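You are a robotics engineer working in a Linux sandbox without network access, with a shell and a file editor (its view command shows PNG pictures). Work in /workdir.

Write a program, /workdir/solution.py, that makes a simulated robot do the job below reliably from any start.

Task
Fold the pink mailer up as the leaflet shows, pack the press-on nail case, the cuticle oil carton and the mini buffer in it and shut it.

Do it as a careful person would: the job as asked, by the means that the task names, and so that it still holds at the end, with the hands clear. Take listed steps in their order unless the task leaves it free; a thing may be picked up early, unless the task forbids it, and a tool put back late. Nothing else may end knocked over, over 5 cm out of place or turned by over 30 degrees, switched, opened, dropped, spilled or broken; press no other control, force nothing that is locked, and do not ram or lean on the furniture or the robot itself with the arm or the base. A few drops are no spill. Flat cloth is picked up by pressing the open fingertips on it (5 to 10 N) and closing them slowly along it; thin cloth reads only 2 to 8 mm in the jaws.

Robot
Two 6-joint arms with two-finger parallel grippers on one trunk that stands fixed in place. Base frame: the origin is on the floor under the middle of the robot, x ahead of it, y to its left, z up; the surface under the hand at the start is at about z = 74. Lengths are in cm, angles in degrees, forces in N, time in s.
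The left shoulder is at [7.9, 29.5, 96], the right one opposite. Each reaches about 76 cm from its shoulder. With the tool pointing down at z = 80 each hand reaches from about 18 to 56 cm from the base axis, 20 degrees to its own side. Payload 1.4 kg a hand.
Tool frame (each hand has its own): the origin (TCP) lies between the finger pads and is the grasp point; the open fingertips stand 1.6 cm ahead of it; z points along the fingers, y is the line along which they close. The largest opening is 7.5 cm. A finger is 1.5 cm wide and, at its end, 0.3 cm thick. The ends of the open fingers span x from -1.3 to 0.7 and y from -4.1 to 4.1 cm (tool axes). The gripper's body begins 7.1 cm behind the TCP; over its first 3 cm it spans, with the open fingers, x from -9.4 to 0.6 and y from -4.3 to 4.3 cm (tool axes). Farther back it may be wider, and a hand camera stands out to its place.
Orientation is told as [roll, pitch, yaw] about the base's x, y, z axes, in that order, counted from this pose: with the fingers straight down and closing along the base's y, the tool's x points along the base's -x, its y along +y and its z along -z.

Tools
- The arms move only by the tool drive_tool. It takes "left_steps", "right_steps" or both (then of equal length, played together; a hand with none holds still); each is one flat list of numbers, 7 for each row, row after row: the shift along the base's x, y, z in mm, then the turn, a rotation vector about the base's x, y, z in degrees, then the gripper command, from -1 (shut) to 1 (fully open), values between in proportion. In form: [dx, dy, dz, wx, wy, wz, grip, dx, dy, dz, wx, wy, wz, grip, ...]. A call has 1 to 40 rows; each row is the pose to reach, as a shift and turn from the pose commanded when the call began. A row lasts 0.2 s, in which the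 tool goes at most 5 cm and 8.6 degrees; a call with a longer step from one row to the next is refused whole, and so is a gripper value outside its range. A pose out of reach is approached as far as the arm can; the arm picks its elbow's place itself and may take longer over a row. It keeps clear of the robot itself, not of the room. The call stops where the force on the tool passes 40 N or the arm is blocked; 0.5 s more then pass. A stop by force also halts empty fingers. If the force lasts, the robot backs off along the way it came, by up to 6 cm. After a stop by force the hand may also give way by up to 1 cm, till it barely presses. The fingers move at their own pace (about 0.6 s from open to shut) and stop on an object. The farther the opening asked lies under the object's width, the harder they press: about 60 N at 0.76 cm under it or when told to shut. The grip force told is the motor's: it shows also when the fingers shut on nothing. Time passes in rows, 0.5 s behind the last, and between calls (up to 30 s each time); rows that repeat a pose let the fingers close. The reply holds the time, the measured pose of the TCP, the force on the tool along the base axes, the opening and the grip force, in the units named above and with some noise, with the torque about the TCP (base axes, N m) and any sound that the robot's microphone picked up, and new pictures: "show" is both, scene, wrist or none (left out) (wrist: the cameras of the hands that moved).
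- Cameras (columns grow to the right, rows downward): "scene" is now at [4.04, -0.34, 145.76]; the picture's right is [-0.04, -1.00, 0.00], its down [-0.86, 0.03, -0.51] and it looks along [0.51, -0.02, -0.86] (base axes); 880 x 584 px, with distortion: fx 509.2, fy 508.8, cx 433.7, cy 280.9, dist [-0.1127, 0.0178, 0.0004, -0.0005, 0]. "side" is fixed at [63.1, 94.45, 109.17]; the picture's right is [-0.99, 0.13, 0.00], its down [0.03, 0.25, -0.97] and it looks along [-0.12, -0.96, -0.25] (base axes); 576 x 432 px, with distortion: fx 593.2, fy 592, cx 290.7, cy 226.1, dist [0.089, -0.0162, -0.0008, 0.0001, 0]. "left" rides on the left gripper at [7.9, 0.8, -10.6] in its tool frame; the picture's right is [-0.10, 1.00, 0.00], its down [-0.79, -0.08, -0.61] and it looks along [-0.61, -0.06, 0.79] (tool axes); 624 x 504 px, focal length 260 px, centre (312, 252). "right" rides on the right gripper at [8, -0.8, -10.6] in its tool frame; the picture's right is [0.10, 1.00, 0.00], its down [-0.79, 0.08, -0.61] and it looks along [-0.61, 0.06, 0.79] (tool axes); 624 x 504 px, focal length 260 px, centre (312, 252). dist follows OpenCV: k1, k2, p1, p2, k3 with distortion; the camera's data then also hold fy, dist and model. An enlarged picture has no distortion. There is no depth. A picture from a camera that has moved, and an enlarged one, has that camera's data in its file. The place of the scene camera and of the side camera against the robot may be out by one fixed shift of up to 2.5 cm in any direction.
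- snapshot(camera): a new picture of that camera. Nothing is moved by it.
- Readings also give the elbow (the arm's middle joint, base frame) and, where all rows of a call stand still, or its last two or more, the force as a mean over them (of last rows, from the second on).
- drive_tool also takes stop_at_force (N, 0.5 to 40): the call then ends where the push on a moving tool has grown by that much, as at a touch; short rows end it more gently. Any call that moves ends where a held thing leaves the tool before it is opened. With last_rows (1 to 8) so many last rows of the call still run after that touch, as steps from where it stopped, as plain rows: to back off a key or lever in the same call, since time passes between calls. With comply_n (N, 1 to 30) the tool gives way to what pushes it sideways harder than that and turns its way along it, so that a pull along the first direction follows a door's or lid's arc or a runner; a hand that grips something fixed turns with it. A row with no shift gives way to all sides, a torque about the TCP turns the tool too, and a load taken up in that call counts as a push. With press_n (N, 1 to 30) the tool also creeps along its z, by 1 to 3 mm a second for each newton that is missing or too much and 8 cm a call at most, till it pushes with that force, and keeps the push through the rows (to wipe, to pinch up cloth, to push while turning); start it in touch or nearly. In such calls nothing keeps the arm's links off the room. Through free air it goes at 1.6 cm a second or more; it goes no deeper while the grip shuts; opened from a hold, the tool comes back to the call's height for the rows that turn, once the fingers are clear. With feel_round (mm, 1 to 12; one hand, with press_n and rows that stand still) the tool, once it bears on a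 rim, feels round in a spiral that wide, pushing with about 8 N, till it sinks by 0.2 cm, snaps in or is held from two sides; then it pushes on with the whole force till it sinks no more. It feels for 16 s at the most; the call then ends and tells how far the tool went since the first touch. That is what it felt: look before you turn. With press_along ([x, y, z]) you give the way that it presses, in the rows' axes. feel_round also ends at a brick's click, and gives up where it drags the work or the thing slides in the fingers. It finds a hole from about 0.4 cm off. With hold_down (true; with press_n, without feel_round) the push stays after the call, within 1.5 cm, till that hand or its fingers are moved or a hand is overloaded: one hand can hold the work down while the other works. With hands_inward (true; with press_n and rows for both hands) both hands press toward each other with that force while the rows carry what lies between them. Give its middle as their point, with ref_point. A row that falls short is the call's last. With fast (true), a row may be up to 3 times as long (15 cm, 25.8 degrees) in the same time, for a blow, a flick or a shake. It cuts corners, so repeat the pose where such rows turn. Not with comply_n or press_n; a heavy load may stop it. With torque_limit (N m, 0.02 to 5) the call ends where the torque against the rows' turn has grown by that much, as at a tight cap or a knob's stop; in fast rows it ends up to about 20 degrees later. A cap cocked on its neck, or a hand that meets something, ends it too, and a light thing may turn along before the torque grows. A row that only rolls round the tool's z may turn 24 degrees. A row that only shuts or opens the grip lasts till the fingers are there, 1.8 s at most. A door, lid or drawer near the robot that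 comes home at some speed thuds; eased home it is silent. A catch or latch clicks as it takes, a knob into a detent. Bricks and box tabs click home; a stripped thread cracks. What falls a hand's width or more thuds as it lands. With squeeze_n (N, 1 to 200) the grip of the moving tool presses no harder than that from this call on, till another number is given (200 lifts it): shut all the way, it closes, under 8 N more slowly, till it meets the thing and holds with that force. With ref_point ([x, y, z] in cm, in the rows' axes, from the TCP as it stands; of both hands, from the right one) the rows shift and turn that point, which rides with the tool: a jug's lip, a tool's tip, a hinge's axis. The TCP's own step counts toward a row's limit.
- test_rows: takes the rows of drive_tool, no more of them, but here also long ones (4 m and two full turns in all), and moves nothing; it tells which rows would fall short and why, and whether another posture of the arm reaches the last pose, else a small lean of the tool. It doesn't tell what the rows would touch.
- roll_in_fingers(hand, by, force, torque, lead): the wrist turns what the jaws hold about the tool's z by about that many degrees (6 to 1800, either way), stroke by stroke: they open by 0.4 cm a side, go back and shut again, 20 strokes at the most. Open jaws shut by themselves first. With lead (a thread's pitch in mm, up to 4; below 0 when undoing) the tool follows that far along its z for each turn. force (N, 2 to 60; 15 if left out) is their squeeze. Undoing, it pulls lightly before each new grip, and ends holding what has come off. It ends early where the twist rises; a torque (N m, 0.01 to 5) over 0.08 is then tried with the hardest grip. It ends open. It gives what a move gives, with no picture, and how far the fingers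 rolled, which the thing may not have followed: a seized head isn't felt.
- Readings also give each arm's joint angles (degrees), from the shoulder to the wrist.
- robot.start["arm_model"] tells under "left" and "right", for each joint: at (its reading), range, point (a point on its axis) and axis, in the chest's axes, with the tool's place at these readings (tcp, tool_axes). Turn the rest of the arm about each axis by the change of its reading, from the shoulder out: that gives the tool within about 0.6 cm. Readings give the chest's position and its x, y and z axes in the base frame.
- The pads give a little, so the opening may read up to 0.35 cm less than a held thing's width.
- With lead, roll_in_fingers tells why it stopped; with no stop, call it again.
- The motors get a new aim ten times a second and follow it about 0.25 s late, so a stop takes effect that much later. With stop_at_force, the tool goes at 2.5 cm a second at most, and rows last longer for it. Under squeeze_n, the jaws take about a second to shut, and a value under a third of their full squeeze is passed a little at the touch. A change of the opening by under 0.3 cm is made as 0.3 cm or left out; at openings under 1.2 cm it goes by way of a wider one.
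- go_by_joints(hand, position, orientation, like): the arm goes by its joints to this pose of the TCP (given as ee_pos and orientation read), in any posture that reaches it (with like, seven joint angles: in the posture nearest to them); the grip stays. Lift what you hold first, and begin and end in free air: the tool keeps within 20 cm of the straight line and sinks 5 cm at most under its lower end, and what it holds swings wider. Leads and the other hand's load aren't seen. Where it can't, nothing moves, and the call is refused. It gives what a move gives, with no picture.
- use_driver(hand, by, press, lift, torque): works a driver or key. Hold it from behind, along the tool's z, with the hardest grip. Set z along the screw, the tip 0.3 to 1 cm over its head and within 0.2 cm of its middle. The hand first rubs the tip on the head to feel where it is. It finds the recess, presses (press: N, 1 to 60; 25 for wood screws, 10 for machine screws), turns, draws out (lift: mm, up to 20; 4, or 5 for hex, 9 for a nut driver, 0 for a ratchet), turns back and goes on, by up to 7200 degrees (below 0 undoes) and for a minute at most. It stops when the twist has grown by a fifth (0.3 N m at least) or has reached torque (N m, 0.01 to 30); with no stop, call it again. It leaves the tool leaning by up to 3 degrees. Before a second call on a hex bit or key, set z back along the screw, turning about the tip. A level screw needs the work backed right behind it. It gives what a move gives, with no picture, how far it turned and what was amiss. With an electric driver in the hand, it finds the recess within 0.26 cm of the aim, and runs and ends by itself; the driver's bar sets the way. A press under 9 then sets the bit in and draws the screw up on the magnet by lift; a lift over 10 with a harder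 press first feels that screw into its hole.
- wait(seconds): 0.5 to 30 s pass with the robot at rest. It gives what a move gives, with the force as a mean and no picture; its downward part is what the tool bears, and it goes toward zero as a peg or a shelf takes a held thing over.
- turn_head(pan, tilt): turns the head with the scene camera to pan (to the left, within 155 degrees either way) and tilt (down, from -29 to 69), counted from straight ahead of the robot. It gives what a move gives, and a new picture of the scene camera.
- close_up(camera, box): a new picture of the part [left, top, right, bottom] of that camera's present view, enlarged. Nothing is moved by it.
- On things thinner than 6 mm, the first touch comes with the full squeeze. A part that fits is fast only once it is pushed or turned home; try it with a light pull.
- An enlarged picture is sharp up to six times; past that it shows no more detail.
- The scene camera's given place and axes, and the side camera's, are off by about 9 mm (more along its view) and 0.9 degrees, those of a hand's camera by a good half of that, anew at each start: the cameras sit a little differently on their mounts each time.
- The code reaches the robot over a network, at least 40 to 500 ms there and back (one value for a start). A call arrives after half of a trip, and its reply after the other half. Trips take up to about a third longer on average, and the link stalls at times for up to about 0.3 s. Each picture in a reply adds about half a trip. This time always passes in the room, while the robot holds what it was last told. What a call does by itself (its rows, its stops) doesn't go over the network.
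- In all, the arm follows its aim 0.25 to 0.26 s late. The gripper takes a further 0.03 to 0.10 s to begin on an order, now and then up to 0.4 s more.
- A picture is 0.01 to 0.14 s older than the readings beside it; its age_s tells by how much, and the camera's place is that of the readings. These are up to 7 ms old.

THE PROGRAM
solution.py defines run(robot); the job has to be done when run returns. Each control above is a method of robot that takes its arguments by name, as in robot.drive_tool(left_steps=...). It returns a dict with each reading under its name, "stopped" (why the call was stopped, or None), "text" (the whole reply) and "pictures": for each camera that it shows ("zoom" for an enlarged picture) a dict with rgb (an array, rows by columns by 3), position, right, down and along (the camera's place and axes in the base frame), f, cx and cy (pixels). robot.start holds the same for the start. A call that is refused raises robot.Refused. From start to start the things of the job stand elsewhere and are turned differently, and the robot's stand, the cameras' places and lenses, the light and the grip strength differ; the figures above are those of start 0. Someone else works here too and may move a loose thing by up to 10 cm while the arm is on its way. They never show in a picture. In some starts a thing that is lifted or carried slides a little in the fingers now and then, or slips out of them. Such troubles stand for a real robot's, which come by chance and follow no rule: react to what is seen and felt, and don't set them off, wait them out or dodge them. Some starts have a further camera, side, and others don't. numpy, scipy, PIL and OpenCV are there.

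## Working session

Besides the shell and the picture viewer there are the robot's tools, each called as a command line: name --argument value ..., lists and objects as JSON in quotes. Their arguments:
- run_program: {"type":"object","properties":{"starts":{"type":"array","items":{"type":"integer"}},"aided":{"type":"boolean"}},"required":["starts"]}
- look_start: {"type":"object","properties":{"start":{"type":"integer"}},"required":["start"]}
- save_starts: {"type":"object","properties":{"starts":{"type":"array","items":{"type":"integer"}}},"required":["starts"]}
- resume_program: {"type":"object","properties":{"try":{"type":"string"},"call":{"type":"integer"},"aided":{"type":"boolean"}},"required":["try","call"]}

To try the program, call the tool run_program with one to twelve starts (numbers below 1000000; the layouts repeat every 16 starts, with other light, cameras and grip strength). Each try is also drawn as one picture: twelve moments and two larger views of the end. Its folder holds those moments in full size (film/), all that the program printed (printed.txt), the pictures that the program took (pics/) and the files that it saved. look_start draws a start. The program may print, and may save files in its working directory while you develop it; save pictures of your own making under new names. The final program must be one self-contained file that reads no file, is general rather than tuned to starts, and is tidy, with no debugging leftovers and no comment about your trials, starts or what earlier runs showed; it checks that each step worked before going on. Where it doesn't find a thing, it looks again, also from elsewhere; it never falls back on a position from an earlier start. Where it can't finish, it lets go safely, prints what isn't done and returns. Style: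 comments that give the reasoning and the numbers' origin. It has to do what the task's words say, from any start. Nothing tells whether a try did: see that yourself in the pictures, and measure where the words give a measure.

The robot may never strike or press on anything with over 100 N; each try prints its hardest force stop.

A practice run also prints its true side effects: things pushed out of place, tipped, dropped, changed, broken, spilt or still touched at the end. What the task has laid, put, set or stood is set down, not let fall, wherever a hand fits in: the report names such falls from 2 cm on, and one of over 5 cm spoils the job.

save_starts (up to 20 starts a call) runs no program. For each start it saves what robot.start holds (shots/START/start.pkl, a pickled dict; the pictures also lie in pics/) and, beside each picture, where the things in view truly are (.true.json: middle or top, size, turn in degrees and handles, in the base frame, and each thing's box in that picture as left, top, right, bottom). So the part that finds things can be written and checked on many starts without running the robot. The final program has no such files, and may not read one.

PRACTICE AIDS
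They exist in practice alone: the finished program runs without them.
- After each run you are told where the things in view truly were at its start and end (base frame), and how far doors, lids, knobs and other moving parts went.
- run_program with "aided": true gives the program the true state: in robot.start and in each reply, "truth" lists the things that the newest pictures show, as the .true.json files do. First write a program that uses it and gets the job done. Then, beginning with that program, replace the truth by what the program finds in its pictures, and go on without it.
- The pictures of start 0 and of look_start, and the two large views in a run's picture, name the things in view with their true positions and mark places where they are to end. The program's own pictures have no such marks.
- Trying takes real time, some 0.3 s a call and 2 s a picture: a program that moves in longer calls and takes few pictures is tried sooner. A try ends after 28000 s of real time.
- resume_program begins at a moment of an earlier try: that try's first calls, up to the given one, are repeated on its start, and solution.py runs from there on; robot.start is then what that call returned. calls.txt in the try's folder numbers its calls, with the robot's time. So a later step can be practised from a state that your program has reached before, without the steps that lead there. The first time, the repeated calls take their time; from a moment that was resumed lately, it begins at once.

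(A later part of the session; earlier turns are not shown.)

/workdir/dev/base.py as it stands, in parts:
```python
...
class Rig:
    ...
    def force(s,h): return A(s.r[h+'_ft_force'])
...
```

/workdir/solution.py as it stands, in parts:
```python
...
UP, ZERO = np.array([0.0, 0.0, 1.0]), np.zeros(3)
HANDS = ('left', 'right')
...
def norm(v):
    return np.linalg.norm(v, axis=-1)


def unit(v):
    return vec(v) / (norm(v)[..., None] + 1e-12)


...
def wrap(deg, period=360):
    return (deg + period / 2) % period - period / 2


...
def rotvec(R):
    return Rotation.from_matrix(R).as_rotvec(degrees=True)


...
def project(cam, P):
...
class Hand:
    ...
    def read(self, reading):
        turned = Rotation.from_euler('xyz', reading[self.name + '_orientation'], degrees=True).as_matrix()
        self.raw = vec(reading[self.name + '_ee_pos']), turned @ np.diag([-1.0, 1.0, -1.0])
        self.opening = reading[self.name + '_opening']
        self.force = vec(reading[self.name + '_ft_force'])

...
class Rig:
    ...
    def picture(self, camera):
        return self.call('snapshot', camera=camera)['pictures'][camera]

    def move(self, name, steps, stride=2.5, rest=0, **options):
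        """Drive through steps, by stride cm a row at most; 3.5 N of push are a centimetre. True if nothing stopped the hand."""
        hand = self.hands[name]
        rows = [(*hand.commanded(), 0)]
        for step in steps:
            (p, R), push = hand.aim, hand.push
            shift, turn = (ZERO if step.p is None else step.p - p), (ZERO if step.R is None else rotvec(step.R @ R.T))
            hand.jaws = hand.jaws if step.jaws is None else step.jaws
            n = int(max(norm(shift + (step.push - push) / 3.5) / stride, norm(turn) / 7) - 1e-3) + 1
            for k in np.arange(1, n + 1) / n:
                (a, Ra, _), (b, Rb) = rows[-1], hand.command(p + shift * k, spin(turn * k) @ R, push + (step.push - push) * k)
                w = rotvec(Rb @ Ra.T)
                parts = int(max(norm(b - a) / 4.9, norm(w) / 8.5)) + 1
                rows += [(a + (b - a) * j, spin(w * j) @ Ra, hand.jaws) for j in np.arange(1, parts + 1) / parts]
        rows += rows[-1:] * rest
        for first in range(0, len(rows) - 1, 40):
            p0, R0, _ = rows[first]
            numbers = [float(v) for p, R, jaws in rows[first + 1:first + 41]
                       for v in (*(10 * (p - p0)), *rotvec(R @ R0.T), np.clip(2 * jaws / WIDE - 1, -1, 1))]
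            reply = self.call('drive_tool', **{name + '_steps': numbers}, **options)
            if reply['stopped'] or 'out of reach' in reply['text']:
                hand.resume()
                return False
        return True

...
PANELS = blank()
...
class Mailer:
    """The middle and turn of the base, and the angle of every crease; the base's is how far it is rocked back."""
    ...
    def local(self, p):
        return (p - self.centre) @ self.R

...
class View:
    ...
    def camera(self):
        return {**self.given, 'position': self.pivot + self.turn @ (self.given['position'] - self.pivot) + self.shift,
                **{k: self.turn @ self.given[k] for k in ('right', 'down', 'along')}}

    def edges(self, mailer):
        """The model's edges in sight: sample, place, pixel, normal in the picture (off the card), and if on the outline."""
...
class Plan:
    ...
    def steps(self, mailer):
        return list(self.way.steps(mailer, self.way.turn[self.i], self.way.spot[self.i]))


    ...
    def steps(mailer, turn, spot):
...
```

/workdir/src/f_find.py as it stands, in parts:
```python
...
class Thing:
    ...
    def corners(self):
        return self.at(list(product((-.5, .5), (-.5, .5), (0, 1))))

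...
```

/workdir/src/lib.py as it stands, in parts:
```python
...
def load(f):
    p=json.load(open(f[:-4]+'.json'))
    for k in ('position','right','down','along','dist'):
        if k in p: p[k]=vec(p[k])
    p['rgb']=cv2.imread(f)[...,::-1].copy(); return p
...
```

```bash
cd /workdir/src; cat k_pack.py l_job.py z_debug.py lib.py t.py dry.py
```

```text
# ---------------------------------------------------------------- packing

GOODS = (CASE, CARTON, BUFFER)
# Place and turn in the mailer, or their mirror image. They leave room for the fingers, the tuck flap and the wings.
PLACES = {CASE: (-2.8, 1.9, 0), CARTON: (-2, -2.9, 0), BUFFER: (5.4, 1.3, 90)}
SOFT_GRIP = 6


class Packer(Folder):
    """Moving the goods from the tray into the mailer."""

    tray_home = None

    def find_goods(self):
        """Survey the table, and find each of the goods closely."""
        self.survey()
        view = self.head_view(gaze=self.gaze)
        for name in GOODS:
            thing, view = self.search(Thing(name, self.space.things[TRAY].centre + TRAY_FLOOR * UP, 0), view)
            self.space.things[name] = find(self.head_view(thing.centre + 10 * vec(list(product((-1, 1), (-1, 1), (0,))))), self.wood, thing, 2)[0]

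    def is_packed(self, name):
        if name not in self.space.things:
            return False
        u, v, _ = self.mailer.local(self.space.things[name].corners()).T
        return np.abs(u).max() < 9.2 and -5.3 < v.min() and v.max() < 6.6

    def look_at(self, name, thing, radius):
        """Put a hand's pose right by where its camera shows a thing."""
        hand, view = self.hands[name], self.hand_view(name)
        seen, score = find(view, wood_colour(view), thing, radius, 12)
        if score > 0.2:
            turn = rot(UP, np.clip(thing.yaw - seen.yaw, -8, 8))
            hand.shift, hand.turn = hand.shift + thing.centre - view.pivot - turn @ (seen.centre - view.pivot), turn @ hand.turn
        return score > 0.2

    def drag_tray(self, goal):
        """Fingertips pull the tray by its floor, as nearly from ahead of its middle as they can, so that it keeps its turn."""
        tray = self.space.things[TRAY]
        spots, heading = vec(list(product((-5, -2.5, 0, 2.5, 5), np.arange(-8, 8.1, 4 / 3)))), (unit(goal - tray.centre) @ tray.R)[:2]
        spots = spots[np.argsort(np.abs(spots @ (-heading[1], heading[0])) - 0.3 * spots @ heading)[:22]]
        plan = self.prepare([press_on(spots, 10, [tray.moved(p, tray.yaw) for p in np.linspace(tray.centre, goal, 3)], tray)], [])
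        if not self.look_at(plan.hand, tray, 3):
            raise Failed('the tray is not where it was')
        steps = plan.steps(self.mailer)
        self.touch_down(plan.hand, *steps[1:3])
        self.rig.move(plan.hand, steps[3:], stride=1.2)
        self.held = plan
        self.find_goods()

    def can_pick(self, thing):
        plan = choose(self.space, self.mailer, [pick_and_put(thing)], [])
        return plan and plan.room > 0.8

    def fetch_tray(self, name):
        """Draw the tray no farther than brings one of the goods well within reach."""
        things, table = self.space.things, self.space.table
        tray, thing = things[TRAY], things[name]
        self.tray_home = tray.centre if self.tray_home is None else self.tray_home

        def cost(shift):
            X = np.concatenate([tray.underside() + k * shift for k in (0.5, 1)])
            room = min(table.map.read(table.free, X).min(), table.map.read(table.inside, X).min() + 1, *[self.mailer.gap(panel, X + UP).min() - 5 for panel in PANELS])
            reach = min(norm((thing.centre + shift - foot)[:2]) for foot in FOOT.values())
            return norm(shift) + 4 * max(reach - 49, 0) + 20 * max(1 - room, 0)
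        shift = min(vec(list(product(range(-30, 11, 2), range(-20, 21, 2), (0,)))), key=cost)
        if norm(shift) < 2:
            raise Failed(f'no hand gets at the {name}')
        self.drag_tray(tray.centre + shift)

    def goals_for(self, name):
        u, v, yaw = PLACES[name]
        sides = [np.sign(self.mailer.local(self.space.things[CASE].centre)[0] * PLACES[CASE][0])] if name != CASE else (1, -1)
        return [(side * u, v, yaw + half) for side in sides for half in (0, 180)]

    def pick(self, plan, thing):
        rig, hand, steps = self.rig, self.hands[plan.hand], plan.steps(self.mailer)
        if not self.look_at(hand.name, thing, 3):
            raise Failed(f'the {thing.name} is not where it was')
        rig.move(hand.name, steps[1:2], stride=1.5)
        self.look_at(hand.name, thing, 1.2)
        rig.move(hand.name, steps[1:2])
        rig.settle(hand.name, steps[1])
        rig.move(hand.name, [steps[2]._replace(push=-4 * UP)], stride=0.4)
        if self.feel(hand.name, thing.centre[2], 1.0) < -1.3:
            raise Failed(f'a finger came down on the {thing.name}')
        rig.go(hand.name, steps[3].p)
        rig.go(hand.name, jaws=0, squeeze_n=SOFT_GRIP, rest=4)
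        if np.abs(hand.opening - thing.size[1:]).min() > 0.7:
            raise Failed(f'the jaws missed the {thing.name}')
        p, R = hand.pose
        self.space.things.pop(thing.name, None)
        self.space.loads[hand.name] = (thing.underside() - p) @ R
        rig.go(hand.name, p + 2.8 * UP, stride=0.8)

    def put(self, plan, thing):
        rig, hand, steps = self.rig, self.hands[plan.hand], plan.steps(self.mailer)
        # It stays low until it is beside the mailer, so that it would not fall far.
        beside = self.mailer.at(19 * np.sign(self.mailer.local(hand.pose[0])[0]), -1, steps[5].p[2] - TABLE)
        if self.space.room(hand.name, beside[None], steps[4].R[None], hand.opening, self.mailer)[0] > 1:
            self.travel(hand.name, beside, steps[4].R)
        self.travel(hand.name, steps[4].p, steps[4].R)
        self.look(hand.name)
        rig.go(hand.name, steps[4].p, steps[4].R)
        rig.go(hand.name, steps[5].p, stride=0.8)
        rig.settle(hand.name, steps[5], within=0.15)
        rig.go(hand.name, hand.aim[0] - 3 * UP, push=-2.5 * UP, stride=0.4)
        p, R = hand.pose
        if p[2] > steps[6].p[2] + 2.3:
            raise Failed(f'the {thing.name} caught on a wall')
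        rig.go(hand.name, jaws=hand.opening + 1.0, push=-1.5 * UP, rest=2)
        self.space.loads = {}
        rig.go(hand.name, p + 8 * UP, stride=1)

    def pack(self, name):
        if name not in self.space.things:
            self.find_goods()
        if self.is_packed(name):
            return
        if not self.can_pick(self.space.things[name]) and self.space.things[TRAY].gap(self.space.things[name].centre) < 0:
            self.fetch_tray(name)
        thing = self.space.things[name]
        way = pick_and_put(thing, self.goals_for(name))
        self.stand(FOR_PACKING, [({}, [way], [])])
        plan = self.prepare([way], [])
        self.pick(plan, thing)
        self.put(plan, thing)
        self.find_goods()


# ---------------------------------------------------------------- the job

# The arms are short and their wrists turn little, so each stage has its own best place and turn for the base (x, y, yaw).
FOR_WING = {'R': (36, -12, -135), 'L': (32, -11, -88)}
FOR_WALLS, FOR_SIDES, FOR_PACKING, FOR_LID = (36, -12, -135), (38, -14, -90), (37, -9, -90), (37, -7, -158)
UPRIGHT_WING = 78
EARS = ('fearR', 'fearL', 'bearR', 'bearL')
SIDE_HOLDS = {'L': [AT_EAR['R']], 'R': [AT_SIDE['L']]}


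def wall_creases(side):
    return [name + side for name in ('outer', 'top', 'inner')]


def wing_works(side):
    name = 'wing' + side
    return [({name: 0}, [flip_up(name, 10)], [ON_LID[side]]), ({name: 19}, [sweep_over(name, 168, 10.6, 19)], [ON_LID[side]])]


def side_works(side):
    ears = dict.fromkeys(EARS, 85)
    return [(ears, [roll_over(side)], SIDE_HOLDS[side]), ({**ears, **dict.fromkeys(wall_creases(side), 90)}, [press_top(side, 14)], [])]


FRONT_WORKS = [({'back': 78, 'lid': -55}, ways, holds) for ways, holds in (([sweep_over('front', 150, 19, 0)], [BY_FRONT]), ([rock_back()], []))]


class Job(Packer):
    """The steps of the leaflet. The wings are bent first, because they are the only handles that the flat blank has."""

    def __init__(self, robot):
        super().__init__(robot)
        self.clicks, self.presses = dict.fromkeys(SIGN, 0), dict.fromkeys(SIGN, 0)
        self.flips = dict.fromkeys(SIGN, 0)

    def raise_wing(self):
        """The blank can't be turned before it has a handle, so the wing that has more room comes first."""
        def task(side):
            return (*FOR_WING[side][:2], FOR_WING[side][2] if handles(self.mailer) else self.mailer.yaw), wing_works(side)
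        sides = [side for side in SIGN if self.mailer.angle['wing' + side] <= UPRIGHT_WING]
        side = sides[0] if len(sides) == 1 else max(sides, key=lambda side: best_stand(self.space, self.mailer, *task(side))[0] + 0.2 * (side == 'L'))
        name = 'wing' + side
        self.stand(*task(side))
        for _ in range(2):
            if self.mailer.angle[name] < 7:
                self.flips[side] += 1
                self.flip(name, [ON_LID[side]], (8, 10, 13, 15)[self.flips[side] % 4])
        if self.mailer.angle[name] >= 7:
            self.sweep(sweep_over(name, 168, 10.6, self.mailer.angle[name]), name, [ON_LID[side]])

    def raise_back(self):
        self.stand(FOR_WALLS, [({}, Z_FOLDS, [BY_BACK])] + FRONT_WORKS)
        self.back_wall()
        self.survey(back=15, lid=15)

    def raise_front(self):
        self.stand(FOR_WALLS, FRONT_WORKS)
        self.sweep(sweep_over('front', 150, 19, self.mailer.angle['front']), 'front', [BY_FRONT])

    def turn_ear(self, name):
        self.stand(FOR_SIDES, [({}, [swing_in(ear, 150)], [AT_FRONT]) for ear in EARS[EARS.index(name):]] + side_works('L')[:name == EARS[0]])
        self.swing(name, 150)

    def wall_stands(self, side):
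        outer, top, inner = (self.mailer.angle[name] for name in wall_creases(side))
        return outer > 78 and top + inner > 160

    def close_side(self, side):
        clicks = self.rig.clicks
        if not self.wall_stands(side):
            self.stand(FOR_SIDES, side_works(side))
            self.side_wall(side, SIDE_HOLDS[side])
        else:
            self.press_tabs(side, 14 + 5 * self.presses[side])
            self.presses[side] += 1
        self.clicks[side] += self.rig.clicks - clicks
        self.survey(**{'outer' + side: 14, 'inner' + side: 14})

    def fold_tuck(self):
        self.stand(FOR_LID, [({}, [BEND_TUCK], [AT_FRONT])] * (self.mailer.angle['tuck'] < 45) + [({'tuck': 55}, [hem('tuck')], [AT_FRONT])])
        if self.mailer.angle['tuck'] < 45:
            self.bend_tuck()
        if self.mailer.angle['tuck'] >= 45:
            self.hem('tuck')

    def close_lid(self):
        if self.mailer.angle['tuck'] < 76:
            self.fold_tuck()
        self.stand(FOR_LID, [({}, [tuck_in()], [])])
        self.shut()
        self.mailer = self.mailer.but(lid=90, tuck=90)
        self.survey(lid=20, tuck=10)

    def steps(self):
        """Each step: its name, whether it is done, the work, and the creases that are in doubt when the work breaks off."""
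        def bent(name, least):
            return lambda: self.mailer.angle[name] > least
        yield 'find the mailer', lambda: self.mailer is not None, self.survey, {}
        for some in (any, all):
            yield ('bend the wings', lambda some=some: some(self.mailer.angle['wing' + side] > UPRIGHT_WING for side in SIGN),
                   self.raise_wing, {'wingR': 26, 'wingL': 26})
        yield 'raise the back wall', bent('back', 62), self.raise_back, {'back': 20, 'lid': 20, 'wingR': 10}
        yield 'raise the front wall', bent('front', 68), self.raise_front, {'front': 26}
        for ear in EARS:
            yield 'turn the ears in', bent(ear, 68), partial(self.turn_ear, ear), {ear: 24}
        for side in 'LR':
            yield ('roll the side walls in', lambda side=side: self.wall_stands(side) and (self.clicks[side] > 1 or self.presses[side] > 1),
                   partial(self.close_side, side), {'outer' + side: 14, 'inner' + side: 14})
        for name in GOODS:
            yield 'pack the ' + name, partial(self.is_packed, name), partial(self.pack, name), {}
        yield ('put the tray back', lambda: self.tray_home is None or norm(self.space.things[TRAY].centre - self.tray_home) < 2.5,
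               lambda: self.drag_tray(self.tray_home), {})
        yield 'fold the tuck flap', bent('tuck', 80), self.fold_tuck, {'lid': 12, 'tuck': 25}
        yield 'shut the lid', bent('lid', 83), self.close_lid, {'lid': 25, 'tuck': 20}

    def recover(self, creases):
        for _ in range(3):
            try:
                self.back_off()
                self.survey(**creases)
                return
            except Failed as trouble:
                print(f'While getting clear: {trouble}.')

    def ensure(self, text, done, work, creases):
        """Work until a step is done; after any trouble, get clear and look at everything again."""
        for _ in range(7):
            if done():
                return True
            try:
                work()
            except Failed as trouble:
                print(f'Trying to {text}: {trouble}.')
                self.recover(creases)
        return done()

    def do(self):
        steps = list(self.steps())
        for k, step in enumerate(steps):
            if not self.ensure(*step):
                self.recover({})
                print('Not done: ' + ', '.join(dict.fromkeys(text for text, *_ in steps[k:])) + '.')
                return
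        print('The mailer is folded, packed and shut.')


def run(robot):
    Job(robot).do()
import pickle, time
np.set_printoptions(precision=1, suppress=True, linewidth=200)
RESUME=None
SHORT={'fw':'front','bw':'back','lfe':'fearL','rfe':'fearR','lbe':'bearL','rbe':'bearR','low':'outerL','row':'outerR','lwt':'topL','rwt':'topR','liw':'innerL','riw':'innerR','l':'lid','llw':'wingL','rlw':'wingR','tf':'tuck'}
class Spy:
    def __init__(s,robot):
        s._r=robot; s.n=0; s.T={}; s.start=robot.start; s.Refused=robot.Refused; s.take(robot.start)
    def take(s,r):
        for t in r.get('truth',[]): s.T[t['name']]=t
    def __getattr__(s,k):
        f=getattr(s._r,k)
        def call(**kw):
            s.n+=1; r=f(**kw); s.take(r)
            ex=' / '.join(l for l in r['text'].split('\n') if not l.startswith(('t:','left_','right_','chest','head pan','left joints allow','right joints allow','picture','truth','stops so far')) and l.strip())
            if ex and k!='snapshot' and not ('press_n' in kw and len(ex)<0): print('   >>',s.n,ex[:230])
            return r
        return call
def holds_table():
    return {**{k:v for k,v in globals().items() if isinstance(v,Way)},**{k+n:w for k,v in globals().items() if isinstance(v,dict) for n,w in v.items() if isinstance(w,Way)}}
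class Debug:
    TRUTH=True; PICS=True
    def __init__(s,robot):
        st=pickle.loads(RESUME) if RESUME else None
        if st: robot.start.update({k:v for k,v in st['reply'].items() if k not in robot.start})
        s.spy=Spy(robot); super().__init__(s.spy); s.log={}; s.old={}; s.t0=time.time(); s.rig.trace=s.trace
        if st:
            s.spy.n=st['n']; s.spy.T={**st['T'],**s.spy.T}
            for h in HANDS: s.hands[h].__dict__.update(st['hands'][h])
            s.mailer=Mailer(*st['mailer'][:2],**st['mailer'][2]); s.old=dict(s.mailer.angle)
            if st['held']: s.held=Plan(holds_table().get(st['held'][0]) or take_wall('front',(0,1),[(0,0)]),*st['held'][1:],None,1,0)
            for k,v in st.get('more',{}).items(): setattr(s,k,v)
            s.space.things=[globals()[c].__new__(globals()[c]) for c,d in st.get('things',[])]
            for t,(c,d) in zip(s.space.things,st.get('things',[])): t.__dict__.update(d)
    def true(s):
        T=s.spy.T; m=T['pink mailer']
        return Mailer(m['centre'],m['yaw'],**{SHORT[''.join(w[0] for w in n.split()[2:])]:t['now'] for n,t in T.items() if 'now' in t and n.startswith('pink mailer')})
    def mark(s,tag=''):
        M=s.mailer; names={id(v):k for k,v in holds_table().items()}
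        s.log[s.spy.n]=pickle.dumps(dict(n=s.spy.n,T=s.spy.T,hands={h:dict(s.hands[h].__dict__) for h in HANDS},mailer=(M.centre,M.yaw,M.angle),
            held=s.held and (names.get(id(s.held.way)),s.held.i,s.held.hand),things=[(type(t).__name__,t.__dict__) for t in s.space.things],
            more={k:v for k,v in s.__dict__.items() if isinstance(v,(int,float,str,np.ndarray)) and k not in ('t0','TRACE')},
            reply={h+k:v for h in HANDS for k,v in (('_ee_pos',s.hands[h].raw[0]),('_orientation',(0,0,0)),('_opening',0),('_ft_force',(0,0,0)))}))
        pickle.dump(s.log,open('state.pkl','wb')); print(f'== MARK {s.spy.n} {tag} ({time.time()-s.t0:.0f}s)')
    def changes(s):
        M=s.true(); d={k:round(v) for k,v in M.angle.items() if abs(v-s.old.get(k,0))>1.5}; s.old.update(d); t=s.spy.T['pink mailer']['tilt']
        return f"{M.centre[:2]}{M.yaw:.0f}{f' TILT {t}' if t else ''} "+' '.join(f'{k}={v}' for k,v in d.items())
    def note(s,tag,*hs):
        if s.PICS: s.rig.picture('scene')
        M=s.true()
        print(' ',s.spy.n,tag,s.changes(),*[f"{h[0]}{M.local(s.tip(h))} o{s.hands[h].opening} F{(s.hands[h].force@M.R).round()}" for h in hs])
    TRACE=False
    def trace(s,name,step,lag,extra):
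        if not s.TRACE: return
        s.rig.picture(name); H=s.hands[name]; T=s.true(); k=[k for k in PANELS if abs(step.mailer.angle[k]-s.mailer.angle[k])>1 or abs(T.angle[k]-s.mailer.angle[k])>8]
        t=s.spy.T['pink mailer']['tilt']; print('   ',*[f'{n[:2]}{step.mailer.angle[n]:.0f}/{T.angle[n]:.0f}' for n in k],f'T{t}' if t else '',f'l{lag:.1f} F'+','.join(f'{v:.0f}' for v in H.force@T.R))
    def tip(s,h):
        p,R=s.hands[h].pose; return p+fingertip(R,s.hands[h].opening,-UP)
    def draw(s,view,M):
        im=view.rgb[...,::-1].copy(); im[view.blind>0]//=2
        i,X,px,N,rim=view.edges(M)
        for p,r in zip(px,rim): cv2.circle(im,tuple(np.int32(p*16)),16,(0,140,0) if r else (200,0,0),-1,cv2.LINE_AA,4)
        cv2.imwrite(f'fit{s.spy.n:03d}.jpg',im)
    def look(s,name,**creases):
        if not s.TRUTH: return super().look(name,**creases)
        hand,view=s.hands[name],s.hand_view(name); s.mailer=s.true()
        M,found,left=fit(view,s.mailer,turn=2.5,shift=.6,**creases); s.draw(view,M)
        hand.shift,hand.turn=hand.shift+view.shift,view.turn@hand.turn
        if creases or found<.6: print(f'  {s.spy.n} look {name[0]} q{found:.2f} fix{hand.shift}{rotvec(hand.turn).round()}',*[f'{k}~{M.angle[k]:.0f}' for k in creases],s.changes())
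        return found
    def travel(s,name,p,R,jaws,touching=()):
        room=s.space.route(name,s.hands[name].aim,(p,R),min(jaws,s.hands[name].jaws),s.mailer,s.balls(OTHER[name]),touching)[1]
        if room<0.8: print(f'  {s.spy.n} route {name} room {room:.1f}')
        return super().travel(name,p,R,jaws,touching)
    def plan(s,ways,holds):
        plan=super().plan(ways,holds); M=s.mailer
        def say(pl):
            R=M.R.T@pl.steps(M)[-1].R; return f'{pl.hand} spot{pl.way.spot[pl.i]} z{R[:,2]} x{R[:,0]}'
        print(f'  {s.spy.n} PLAN room {plan.room:.1f}',say(plan),'| hold',plan.hold and say(plan.hold)); return plan
class Tray:
    def gap(s,X):
        off=np.maximum(vec(41,8,60)-X,X-vec(58,31,76.2)); return norm(np.maximum(off,0))+np.minimum(off.max(-1),0)
import glob as _g, json, os, sys, time, pickle
for _f in sorted(_g.glob('/workdir/src/[a-p]_*.py')): exec(compile(open(_f).read(), _f, 'exec'))
np.set_printoptions(precision=2, suppress=True, linewidth=200)
def load(f):
    p=json.load(open(f[:-4]+'.json'))
    for k in ('position','right','down','along','dist'):
        if k in p: p[k]=vec(p[k])
    p['rgb']=cv2.imread(f)[...,::-1].copy(); return p
def sheet(ims,cols,w=None,out='/workdir/v/m.png'):
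    sys.path.append('/workdir/dev'); from mont import mont; mont(ims,cols,w or ims[0].shape[1],out)
def why(S,M,way,top=3,hands=HANDS):
    steps=list(way.steps(M,way.turn,way.spot))
    for h in hands:
        rows=[]
        for i in range(len(way.turn)):
            c={}
            for k,st in enumerate(steps):
                X,r,m=body(h,st.p[i],st.R[i],st.jaws); q=ik(h,st.p[i],st.R[i])[0]; lim=np.minimum(q-RANGES[:,0],RANGES[:,1]-q)
                d={('J%d'%(lim.argmin()+1) if lim.min()<=m+1e-6 else 'reach'):((m-3)/5,'')}
                off=np.maximum(CHEST[0]-X,X-CHEST[1])
                G={'chest':norm(np.maximum(off,0))+np.minimum(off.max(-1),0),'table':X[:,2]-TABLE+AT_WORK*('table' in way.touching)}
                G.update({'thing%d'%n:t.gap(X) for n,t in enumerate([S.table,*S.things.values()])})
                G.update({n:(st.mailer.gap(n,X)+AT_WORK*(n in way.touching)-r)*WORTH+r for n in PANELS if st.mailer.outline(n)[:,2].max()>TABLE+.5})
                for n,g in G.items(): b=(g-r).argmin(); d[n]=((g-r)[b],str(BALLS[b,:3].round()).replace('. ',' ') if b<len(BALLS) else 'arm')
                for n,(v,b) in d.items():
                    if n not in c or v<c[n][0]: c[n]=(v,k,b)
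            w=sorted(c.items(),key=lambda e:e[1][0])[:3]; rows.append((w[0][1][0],i,w))
        for v,i,w in sorted(rows,key=lambda e:-e[0])[:top]:
            R=M.R.T@steps[1].R[i]; print('  ',h[0],i,'z',R[:,2].round(1),'x',R[:,0].round(1),way.spot[i],*[f'{n} {a:.1f}@{k}{b}' for n,(a,k,b) in w])
def top(p,z=74):
    X,Y=np.meshgrid(np.arange(105,10,-1/2),np.arange(62,-72,-1/2),indexing='ij')
    m=project(p,np.stack([X,Y,0*X+z],-1).reshape(-1,3)).reshape(*X.shape,2)
    return lambda im:cv2.remap(im,np.float32(m),None,1)
def shot(s,cam='scene',run=102): return load(sorted(_g.glob(f'/workdir/runs/{run}_start{s}/pics/*{cam}.png'))[-1])
def truth(s): return {t['name']:t for t in json.load(open(f'/workdir/shots/{s}/pics/000_scene.true.json'))['things']}
SET=(0,1,2,3,4,5,6,7,8,11,12,14)
def headview(p):
    v=View(p); cv2.fillPoly(v.blind,[np.int32(project(p,vec([(18,y,85.4) for y in range(-45,46,5)]+[(0,45,85.4),(0,-45,85.4)])))],1); return v
def survey(s):
    v=headview(shot(s)); w=v.wood=wood_colour(v); M,q=find(v,w,Mailer((45,-5),0),40); M,f=fit(v,M,turn=.6,shift=1.5,place=9,yaw=9)
    tray,qt=find(v,w,Thing(TRAY,vec(55,5,TABLE),0),40,90); return v,M,tray,Table(v,w,M,tray),(q,f,qt)
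from lib import *
ims=[]
for s in SET:
    v,M,tray,tab,q=survey(s); T=truth(s); m=T['pink mailer']
    o=f"{s} {vec(q)} M{(M.centre-m['centre'])[:2].round(1)} z{v.shift[2]:.1f}"
    z=View(shot(s,'zoom')); z.turn,z.shift=v.turn,v.shift; h=View(shot(s,'left'))
    for n in (CASE,CARTON,BUFFER):
        a,qa=find(v,v.wood,Thing(n,vec(50,0,74.4),0),35); b,qb=find(z,v.wood,a,10); c,qc=find(h,wood_colour(h),b,4,18)
        o+=f" | {qa:.1f} {qb:.1f} {qc:.1f}"
    print(o.replace('[ ','[').replace('  ',' '))
    im=np.uint8(np.dstack([tab.map.of(v,v.rgb[...,k]) for k in (2,1,0)])); im[tab.free<0,2]=255; im[tab.inside<0]//=2; im[tab.map.shadow(v,tray.shapes())>0,1]=255; ims.append(im[::-1,::-1][20:215].copy())
sheet(ims,6)
from lib import *
from multiprocessing import Pool
def dry(s):
    v,M,tray,tab,q=survey(s); m=truth(s)['pink mailer']; v.shift=v.shift+(m['centre']-M.centre)*(1,1,0); tray=tray.moved(tray.centre+(m['centre']-M.centre)*(1,1,0),tray.yaw); M=M.moved(m['centre'],m['yaw'])
    S=Space(); S.table=Table(v,v.wood,M,tray); S.things={TRAY:tray}; out=f'{s}:'; t0=time.time()
    def stand(tag,home,works,**after):
        nonlocal M,out; out+=f' | {tag}'
        for _ in range(4):
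            g=best_stand(S,M,home,works)[1]
            if g is M: break
            try: pl=plan_slide(S,M,g)
            except Failed: out+=' NOSLIDE'; M=g; continue
            st=[x.mailer for x in pl.steps(M)]; M=st[-1]; c=min(S.standing_room(x) for x in st[4:])
            out+=f' {pl.hand[0]}({M.centre[0]:.0f},{M.centre[1]:.0f},{M.yaw:.0f})'+(f'HIT{c:.1f}' if c<.3 else '')
        r=[choose(S,M.but(**a),w,h) for a,w,h in works]; out+=' %.1f'%min(p.room if p else -1 for p in r); M=M.but(**after)
    a,b='RL' if best_stand(S,M,(*FOR_WING['R'][:2],M.yaw),wing_works('R'))[0]>best_stand(S,M,(*FOR_WING['L'][:2],M.yaw),wing_works('L'))[0]+.2 else 'LR'; stand(a,(*FOR_WING[a][:2],M.yaw),wing_works(a),**{'wing'+a:93}); stand(b,FOR_WING[b],wing_works(b),**{'wing'+b:93})
    stand('Z',FOR_WALLS,[({}, Z_FOLDS, [BY_BACK])] + FRONT_WORKS,back=78,lid=-55,front=84)
    stand('E',FOR_SIDES,[({}, [swing_in(ear, 150)], [AT_FRONT]) for ear in EARS]+side_works('L')[:1],**dict.fromkeys(EARS,84))
    for k in 'LR': stand('S'+k,FOR_SIDES,side_works(k),**dict.fromkeys(wall_creases(k)+['front','back'],90))
    stand('T',FOR_LID,[({}, [BEND_TUCK], [AT_FRONT]),({'tuck': 55}, [hem('tuck')], [AT_FRONT])],tuck=95); stand('C',FOR_LID,[({}, [tuck_in()], [])])
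    return out+f' {time.time()-t0:.0f}s'
if __name__=='__main__':
    with Pool(2) as P:
        for o in P.imap(dry,[int(a) for a in sys.argv[1:]] or SET): print(o)
```

```bash
cd /workdir/src; cat > z_debug.py <<'EOF'
import pickle, time, zlib, base64, traceback, builtins
np.set_printoptions(precision=1, suppress=True, linewidth=200)
RESUME=None; STOP_AT=None; MAX_TRIES=7
SHORT={'fw':'front','bw':'back','lfe':'fearL','rfe':'fearR','lbe':'bearL','rbe':'bearR','low':'outerL','row':'outerR','lwt':'topL','rwt':'topR','liw':'innerL','riw':'innerR','l':'lid','llw':'wingL','rlw':'wingR','tf':'tuck'}
LOG=open('log.txt','w',buffering=1)
def print(*a): builtins.print(' '.join(' '.join(map(str,a)).split()).replace('[ ','[').replace('. ',' ').replace('.]',']').replace(' ]',']'),file=LOG)
class Spy:
    def __init__(s,robot):
        s._r=robot; s.n=0; s.T={}; s.start=robot.start; s.Refused=robot.Refused; s.take(robot.start); s.t=0
    def take(s,r):
        for t in r.get('truth',[]): s.T[t['name']]=t
        s.t=r.get('t',0) or s.__dict__.get('t',0)
    def __getattr__(s,k):
        f=getattr(s._r,k)
        def call(**kw):
            s.n+=1; r=f(**kw); s.take(r)
            ex=' / '.join(l for l in r['text'].split('\n') if not l.startswith(('t:','left_','right_','chest','head pan','left joints allow','right joints allow','picture','truth','stops so far')) and l.strip())
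            if ex and k=='drive_tool': print(' >>',s.n,ex[:150])
            return r
        return call
def holds_table():
    return {**{k:v for k,v in globals().items() if isinstance(v,Way)},**{k+n:w for k,v in globals().items() if isinstance(v,dict) and k.isupper() for n,w in v.items() if isinstance(w,Way)}}
def enc(o):
    if isinstance(o,Way): return ('#way',[k for k,v in holds_table().items() if v is o][0])
    if type(o).__name__ in ('Hand','Space','Table','Map','Thing','Mailer','Plan'): return ('#obj',type(o).__name__,enc(o.__dict__))
    if isinstance(o,dict): return {k:enc(v) for k,v in o.items()}
    if isinstance(o,np.ndarray) and o.size>9999: return ('#zero',o.shape) if o.ndim==3 else o.round(1).clip(-30,30)
    return o
def dec(o):
    if isinstance(o,dict): return {k:dec(v) for k,v in o.items()}
    if isinstance(o,tuple) and o and isinstance(o[0],str):
        if o[0]=='#way': return holds_table()[o[1]]
        if o[0]=='#zero': return np.zeros(o[1],np.uint8)
        if o[0]=='#obj': c=globals()[o[1]]; x=c.__new__(c); x.__dict__.update(dec(o[2])); return x
    return o
class Quit(Exception): pass
class J(Job):
    def __init__(s,robot):
        st=pickle.loads(zlib.decompress(base64.b64decode(RESUME))) if RESUME else None
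        if st: robot.start.update({h+k:v for h in HANDS for k,v in (('_ee_pos',(30,0,90)),('_orientation',(0,0,0)),('_opening',0),('_ft_force',(0,0,0))) if h+k not in robot.start})
        s.spy=Spy(robot); super().__init__(s.spy); s.marks={}; s.old={}; s.t0=time.time(); s.k=0; s.k0=0
        if st:
            s.spy.n=st['n']; s.spy.T={**st['T'],**s.spy.T}; s.k0=st['k']; d=dec(st['job'])
            for h in HANDS: s.hands[h].__dict__.update(d['hands'][h].__dict__)
            s.space.__dict__.update(d['space'].__dict__); s.__dict__.update({k:v for k,v in d.items() if k not in ('hands','space')})
            if s.mailer: s.old=dict(s.mailer.angle)
        f0=s.rig.follow
        def follow(name,steps,**kw):
            n=s.spy.n; M=f0(name,steps,**kw); k=[k for k in PANELS if abs(steps[0].mailer.angle[k]-steps[-1].mailer.angle[k])>1]
            if s.spy.T: s.rig.picture(name)
            print(f' {n}-{s.spy.n} follow',*[f'{c} {M.angle[c]:.0f}/{s.true().angle[c]:.0f}' for c in k],s.hands[name].force@M.R,s.changes()); return M
        s.rig.follow=follow
    def true(s):
        T=s.spy.T
        if not T: return s.mailer
        m=T['pink mailer']
        return Mailer(m['centre'],m['yaw'],**{SHORT[''.join(w[0] for w in n.split()[2:])]:t['now'] for n,t in T.items() if 'now' in t and n.startswith('pink mailer')})
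    def changes(s):
        M=s.true(); now={**M.angle,'x':M.centre[0]*3,'y':M.centre[1]*3,'yaw':M.yaw}; d={k:v for k,v in now.items() if abs(v-s.old.get(k,0))>2}; s.old.update(d); t=s.spy.T and s.spy.T['pink mailer']['tilt']
        return '{'+' '.join([f'{k}={v/3:.1f}' if k in 'xy' else f'{k}={v:.0f}' for k,v in d.items()]+[f'TILT {t}']*bool(t))+'}' if d or t else ''
    def errors(s,creases=()):
        T,M=s.true(),s.mailer; e=M.centre-T.centre
        return ' '.join([f'{k}~{M.angle[k]:.0f}/{T.angle[k]:.0f}' for k in PANELS if k in creases or abs(M.angle[k]-T.angle[k])>6]+[f'd{e[:2]}{wrap(M.yaw-T.yaw):.0f}',s.changes()])
    def draw(s,view,M,tag=''):
        im=view.rgb[...,::-1].copy(); im[view.blind>0]=im[view.blind>0]*.7
        i,X,px,N,rim=view.edges(M)
        for p,r in zip(px,rim): cv2.circle(im,tuple(np.int32(p*16)),20,(0,140,0) if r else (200,0,0),-1,cv2.LINE_AA,4)
        for t in s.space.things.values():
            if (unit(t.corners()-view.camera['position'])@view.camera['along']).min()>.3:
                for p in project(view.camera,t.corners()): cv2.circle(im,tuple(np.int32(p*16)),30,(0,0,255),-1,cv2.LINE_AA,4)
        cv2.imwrite(f'fit{s.spy.n:04d}{tag}.jpg',im)
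    def keep(s,view,tag):
        pickle.dump(dict(cam={k:v for k,v in view.given.items() if k!='rgb'},jpg=cv2.imencode('.jpg',view.rgb[...,::-1],[1,97])[1],blind=np.packbits(view.blind>0),pivot=view.pivot,turn=view.turn,shift=view.shift,
            M=enc(s.mailer),T=s.spy.T,wood=s.wood),open(f'view{s.spy.n:04d}{tag}.pkl','wb')); s.views[tag[0]=='h']=view; return view
    views={}
    def hand_view(s,name): return s.keep(super().hand_view(name),name[0])
    def head_view(s,*a,**k): return s.keep(super().head_view(*a,**k),'h')
    def seen(s,f,name,creases):
        h=s.hands[name]; a=h.shift
        try: getattr(super(),f)(name,**creases)
        finally:
            s.draw(s.views[0],s.mailer)
            if f=='measure': s.draw(s.views[1],s.mailer,'h')
            print(f' {s.spy.n} {f} {name[0]} by{norm(h.shift-a):.1f} {h.shift}{rotvec(h.turn).round()}',s.errors(creases))
    def look(s,name,**creases): s.seen('look',name,creases)
    def measure(s,name,**creases): s.seen('measure',name,creases)
    def take_stock(s,**creases):
        super().take_stock(**creases); s.draw(s.views[1],s.mailer,'h'); print(f' {s.spy.n} stock',s.errors(creases))
    def find_goods(s):
        super().find_goods(); s.draw(s.views[1],s.mailer,'h'); T=s.spy.T
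        print(f' {s.spy.n} goods',*[f"{n.split()[-1]}{s.mailer.local(t.centre)}{wrap(t.yaw-s.mailer.yaw,180):.0f}"+(f" e{t.centre+t.size*UP/2-T[n]['centre']}{wrap(t.yaw-T[n]['yaw'],180):.0f}" if n in T else '') for n,t in s.space.things.items()])
    def look_at(s,name,thing,radius):
        h=s.hands[name]; a=h.shift; r=super().look_at(name,thing,radius); print(f' {s.spy.n} look_at {r} by{norm(h.shift-a):.1f} {h.shift}{rotvec(h.turn).round()}'); return r
    def feel(s,name,level,most):
        e=super().feel(name,level,most); print(f' {s.spy.n} feel {e:.2f}'); return e
    def grip(s,plan,name):
        r=super().grip(plan,name); print(f' {s.spy.n} grip {name} {s.hands[plan.hand].opening}'); return r
    def plan(s,ways,holds):
        plan=super().plan(ways,holds); M=s.mailer
        def say(pl):
            R=M.R.T@pl.steps(M)[-1].R; return f'{pl.hand[0]} {pl.way.spot[pl.i]} z{R[:,2]} x{R[:,0]}'
        print(f'{s.spy.n} PLAN {plan.way.steps.__qualname__.split(".")[0]} {plan.room:.1f}',say(plan),'| '+say(plan.hold) if plan.hold else ''); return plan
    def ensure(s,text,done,work,creases):
        s.k+=1; tries=[0]
        if s.k<s.k0: return True
        if STOP_AT and STOP_AT in text: s.mark(text); raise Quit
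        def marked():
            s.mark(text); tries[0]+=1
            if tries[0]>MAX_TRIES: raise Quit
            work()
        return super().ensure(text,done,marked,creases)
    def mark(s,tag):
        job={k:v for k,v in s.__dict__.items() if k not in ('spy','rig','marks','old','t0','k','k0')}
        s.marks[s.spy.n]=base64.b64encode(zlib.compress(pickle.dumps(dict(n=s.spy.n,T=s.spy.T,k=s.k,job=enc(job)))))
        pickle.dump(s.marks,open('state.pkl','wb')); print(f'== {s.spy.n} {tag} ({time.time()-s.t0:.0f}s, t={s.spy.t:.0f})'); s.last=tag
def run(robot):
    j=J(robot)
    try: j.do()
    except Quit: pass
    except Exception: print('CRASH',traceback.format_exc()[-700:])
    builtins.print(open('log.txt').read().splitlines()[-1][-300:])
EOF
cat > mk.sh <<'EOF'
#!/bin/bash
# mk.sh            final program;   mk.sh [-r RUN CALL] -d 'python settings' [extra files]   debug build
cd /workdir/src
R=; if [ "$1" = -r ]; then R=$2; C=$3; shift 3; fi
cat [a-p]_*.py > ../solution.py
if [ "$1" = -d ]; then cat z_debug.py >> ../solution.py; echo "$2" >> ../solution.py; shift 2; [ -n "$1" ] && cat "$@" >> ../solution.py; fi
[ -n "$R" ] && python3 -c "
import pickle,glob
d=pickle.load(open(glob.glob('/workdir/runs/$R/state.pkl')[0],'rb'))
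open('/workdir/solution.py','a').write('\nRESUME=%r\n'%d[$C])"
python3 -m py_compile ../solution.py
EOF
./mk.sh -d 'MAX_TRIES=3'; echo ok
```

```text
ok
```

run_program --starts '[3,5,2]' --aided true

```text
start 3: the program ran to its end; ended at 544 s after 242 calls; force stops 0; side effects: nail mailer is still touched; picture: runs/103_start3/film.png
truly, at the start (base frame, cm): pink mailer middle [39.0, -27.4, 74.1], turned -127.0 degrees; press-on nail case middle [49.9, 13.0, 75.2], turned -179.0 degrees; pink mailer inside top [39.3, -27.7, 74.3], turned -127.0 degrees; cuticle oil carton middle [49.8, 20.2, 75.2], turned -179.0 degrees; mini buffer middle [49.7, 25.8, 75.2], turned -179.0 degrees; pink mailer left front ear middle [39.2, -12.4, 74.1], turned to -0.0 degrees (shut 90.0, open 0.0); pink mailer front wall middle [31.8, -21.9, 74.1], turned to 0.0 degrees (shut 90.0, open 0.0); pink mailer left outer wall middle [46.8, -17.1, 74.1], turned to -0.0 degrees (shut 90.0, open 0.0); pink mailer left wall top middle [49.0, -14.3, 74.1], turned to 0.0 degrees (shut 90.0, open 0.0); pink mailer right front ear middle [24.5, -31.6, 74.1], turned to -0.0 degrees (shut 90.0, open 0.0); pink mailer left inner wall middle [51.0, -11.6, 74.1], turned to 0.0 degrees (shut 90.0, open 0.0); pink mailer right outer wall middle [31.1, -37.8, 74.1], turned to -0.0 degrees (shut 90.0, open 0.0); pink mailer left back ear middle [53.4, -23.2, 74.1], turned to 0.0 degrees (shut 90.0, open 0.0); pink mailer back wall middle [46.2, -32.9, 74.1], turned to -0.0 degrees (shut 90.0, open 0.0); pink mailer right wall top middle [29.0, -40.5, 74.1], turned to 0.0 degrees (shut 90.0, open 0.0); pink mailer right inner wall middle [26.9, -43.3, 74.1], turned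 to 0.0 degrees (shut 90.0, open 0.0)
truly, at the end (base frame, cm): pink mailer middle [36.2, -13.2, 74.1], turned -146.0 degrees; press-on nail case middle [49.9, 13.0, 75.2], turned -179.0 degrees; pink mailer inside top [36.5, -13.5, 74.3], turned -146.0 degrees; cuticle oil carton middle [49.8, 20.2, 75.2], turned -179.0 degrees; mini buffer middle [49.7, 25.8, 75.2], turned -179.0 degrees; pink mailer back wall middle [40.4, -19.2, 77.0], turned to 62.6 degrees (shut 90.0, open 0.0); pink mailer front wall middle [31.1, -5.7, 74.4], turned to 5.3 degrees (shut 90.0, open 0.0); pink mailer right back ear middle [30.5, -26.2, 76.7], turned to -4.5 degrees (shut 90.0, open 0.0); pink mailer right outer wall middle [25.5, -20.5, 74.2], turned to 0.8 degrees (shut 90.0, open 0.0); pink mailer left front ear middle [41.2, 1.0, 74.4], turned to 0.2 degrees (shut 90.0, open 0.0); pink mailer right wall top middle [22.6, -22.5, 74.2], turned to -0.0 degrees (shut 90.0, open 0.0); pink mailer lid middle [44.4, -25.1, 80.7], turned to -52.7 degrees (shut 90.0, open 0.0); pink mailer right lid wing middle [37.0, -29.8, 83.0], turned to 88.5 degrees (shut 90.0, open 0.0); pink mailer right front ear middle [21.2, -12.7, 74.4], turned to 0.0 degrees (shut 90.0, open 0.0); pink mailer right inner wall middle [19.8, -24.4, 74.3], turned to -0.0 degrees (shut 90.0, open 0.0); pink mailer left outer wall middle [47.0, -5.8, 74.2], turned to 0.2 degrees (shut 90.0, open 0.0)
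truly, parts that move: pink mailer left front ear turns from 90 (shut) to 0 (open) degrees: -0 at the start, -0 to 0.2 on the way, 0.2 at the end; pink mailer front wall turns from 90 (shut) to 0 (open) degrees: 0 at the start, 0 to 18.3 on the way, 5.3 at the end; pink mailer left outer wall turns from 90 (shut) to 0 (open) degrees: -0 at the start, -0 to 0.9 on the way, 0.2 at the end; pink mailer left wall top turns from 90 (shut) to 0 (open) degrees: 0 at the start, 0 to 0 on the way, -0 at the end; pink mailer right front ear turns from 90 (shut) to 0 (open) degrees: -0 at the start, -0 to -0 on the way, 0 at the end; pink mailer left inner wall turns from 90 (shut) to 0 (open) degrees: 0 at the start, 0 to 0 on the way, -0 at the end; pink mailer right outer wall turns from 90 (shut) to 0 (open) degrees: -0 at the start, -0 to 1 on the way, 0.8 at the end; pink mailer left back ear turns from 90 (shut) to 0 (open) degrees: 0 at the start, -4.5 to 0.1 on the way, -4.5 at the end
== 242 raise the front wall (1030s, t=544)

start 5: the program ran to its end; ended at 140 s after 41 calls; force stops 0; side effects: none; picture: runs/103_start5/film.png
truly, at the start (base frame, cm): pink mailer middle [30.6, -13.9, 74.1], turned -106.0 degrees; press-on nail case middle [59.9, 16.3, 75.2], turned -45.0 degrees; pink mailer inside top [30.9, -14.0, 74.3], turned -106.0 degrees; cuticle oil carton middle [54.8, 11.3, 75.2], turned -45.0 degrees; mini buffer middle [50.8, 7.3, 75.2], turned -45.0 degrees; pink mailer back wall middle [39.3, -16.4, 74.1], turned to -0.0 degrees (shut 90.0, open 0.0); pink mailer left inner wall middle [36.1, 5.2, 74.1], turned to 0.0 degrees (shut 90.0, open 0.0); pink mailer right back ear middle [35.8, -28.0, 74.1], turned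 to 0.0 degrees (shut 90.0, open 0.0); pink mailer lid middle [47.8, -18.9, 74.1], turned to -0.0 degrees (shut 90.0, open 0.0); pink mailer left back ear middle [42.5, -4.7, 74.1], turned to 0.0 degrees (shut 90.0, open 0.0); pink mailer right outer wall middle [27.0, -26.4, 74.1], turned to -0.0 degrees (shut 90.0, open 0.0); pink mailer left wall top middle [35.1, 2.0, 74.1], turned to 0.0 degrees (shut 90.0, open 0.0); pink mailer front wall middle [21.9, -11.4, 74.1], turned to 0.0 degrees (shut 90.0, open 0.0); pink mailer left outer wall middle [34.2, -1.4, 74.1], turned to -0.0 degrees (shut 90.0, open 0.0); pink mailer right lid wing middle [44.8, -29.5, 74.1], turned to 0.0 degrees (shut 90.0, open 0.0); pink mailer right wall top middle [26.0, -29.7, 74.1], turned to 0.0 degrees (shut 90.0, open 0.0)
truly, at the end (base frame, cm): pink mailer middle [29.0, -9.5, 74.1], turned -106.0 degrees; press-on nail case middle [59.9, 16.3, 75.2], turned -45.0 degrees; pink mailer inside top [29.4, -9.6, 74.3], turned -106.0 degrees; cuticle oil carton middle [54.8, 11.3, 75.2], turned -45.0 degrees; mini buffer middle [50.8, 7.3, 75.2], turned -45.0 degrees; mailer leaflet middle [47.8, -51.9, 87.3], turned -141.0 degrees; pink mailer right inner wall middle [23.4, -28.6, 74.2], turned to -0.0 degrees (shut 90.0, open 0.0)
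truly, parts that move: pink mailer back wall turns from 90 (shut) to 0 (open) degrees: -0 at the start, -0 to -0 on the way, -0 at the end; pink mailer left inner wall turns from 90 (shut) to 0 (open) degrees: 0 at the start, 0 to 0 on the way, 0 at the end; pink mailer right back ear turns from 90 (shut) to 0 (open) degrees: 0 at the start, 0 to 0 on the way, 0 at the end; pink mailer lid turns from 90 (shut) to 0 (open) degrees: -0 at the start, -0 to -0 on the way, 0 at the end; pink mailer left back ear turns from 90 (shut) to 0 (open) degrees: 0 at the start, 0 to 0 on the way, 0 at the end; pink mailer right outer wall turns from 90 (shut) to 0 (open) degrees: -0 at the start, -0 to -0 on the way, 0 at the end; pink mailer left wall top turns from 90 (shut) to 0 (open) degrees: 0 at the start, 0 to 0 on the way, 0 at the end; pink mailer front wall turns from 90 (shut) to 0 (open) degrees: 0 at the start, 0 to 0 on the way, 0 at the end
== 41 bend the wings (232s, t=138)

start 2: the program ran to its end; ended at 517 s after 216 calls; force stops 0; side effects: none; picture: runs/103_start2/film.png
truly, at the start (base frame, cm): pink mailer middle [44.9, -24.7, 74.1], turned -71.0 degrees; press-on nail case middle [50.2, 27.5, 75.2], turned -43.0 degrees; pink mailer inside top [45.3, -24.6, 74.3], turned -71.0 degrees; cuticle oil carton middle [45.3, 22.3, 75.2], turned -43.0 degrees; mini buffer middle [41.4, 18.2, 75.2], turned -43.0 degrees; pink mailer left front ear middle [32.5, -16.2, 74.1], turned to -0.0 degrees (shut 90.0, open 0.0); pink mailer left outer wall middle [40.6, -12.4, 74.1], turned to -0.0 degrees (shut 90.0, open 0.0); pink mailer front wall middle [36.4, -27.7, 74.1], turned to 0.0 degrees (shut 90.0, open 0.0); pink mailer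 left wall top middle [39.5, -9.1, 74.1], turned to 0.0 degrees (shut 90.0, open 0.0); pink mailer left inner wall middle [38.4, -5.9, 74.1], turned to 0.0 degrees (shut 90.0, open 0.0); pink mailer left back ear middle [49.3, -10.3, 74.1], turned to 0.0 degrees (shut 90.0, open 0.0); pink mailer back wall middle [53.5, -21.7, 74.1], turned to -0.0 degrees (shut 90.0, open 0.0); cream order tray middle [46.1, 23.1, 74.6], turned -43.0 degrees; pink mailer right front ear middle [40.5, -39.1, 74.1], turned to -0.0 degrees (shut 90.0, open 0.0); pink mailer right outer wall middle [49.2, -37.0, 74.1], turned to -0.0 degrees (shut 90.0, open 0.0); pink mailer left lid wing middle [58.3, -8.3, 74.1], turned to 0.0 degrees (shut 90.0, open 0.0)
truly, at the end (base frame, cm): pink mailer middle [36.4, -13.1, 74.2], turned -143.0 degrees; press-on nail case middle [50.2, 27.5, 75.2], turned -43.0 degrees; pink mailer inside top [36.7, -13.4, 74.3], turned -143.0 degrees; cuticle oil carton middle [45.3, 22.3, 75.2], turned -43.0 degrees; mini buffer middle [41.4, 18.2, 75.2], turned -43.0 degrees; pink mailer right inner wall middle [20.6, -25.2, 74.2], turned to -0.0 degrees (shut 90.0, open 0.0); pink mailer right lid wing middle [39.1, -31.6, 80.9], turned to 81.6 degrees (shut 90.0, open 0.0); pink mailer right back ear middle [32.0, -27.3, 75.4], turned to 0.1 degrees (shut 90.0, open 0.0); pink mailer right wall top middle [23.3, -23.1, 74.2], turned to -0.0 degrees (shut 90.0, open 0.0)
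truly, parts that move: pink mailer left front ear turns from 90 (shut) to 0 (open) degrees: -0 at the start, -0 to -0 on the way, 0 at the end; pink mailer left outer wall turns from 90 (shut) to 0 (open) degrees: -0 at the start, -0 to 0.5 on the way, 0 at the end; pink mailer front wall turns from 90 (shut) to 0 (open) degrees: 0 at the start, 0 to 2.2 on the way, 1.1 at the end; pink mailer left wall top turns from 90 (shut) to 0 (open) degrees: 0 at the start, 0 to 0 on the way, -0 at the end; pink mailer left inner wall turns from 90 (shut) to 0 (open) degrees: 0 at the start, 0 to 0 on the way, -0 at the end; pink mailer left back ear turns from 90 (shut) to 0 (open) degrees: 0 at the start, 0 to 0.1 on the way, 0.1 at the end; pink mailer back wall turns from 90 (shut) to 0 (open) degrees: -0 at the start, -0 to 65.6 on the way, 24.7 at the end; pink mailer right front ear turns from 90 (shut) to 0 (open) degrees: -0 at the start, -0 to 0.1 on the way, 0.1 at the end
== 216 raise the back wall (1056s, t=516)
```

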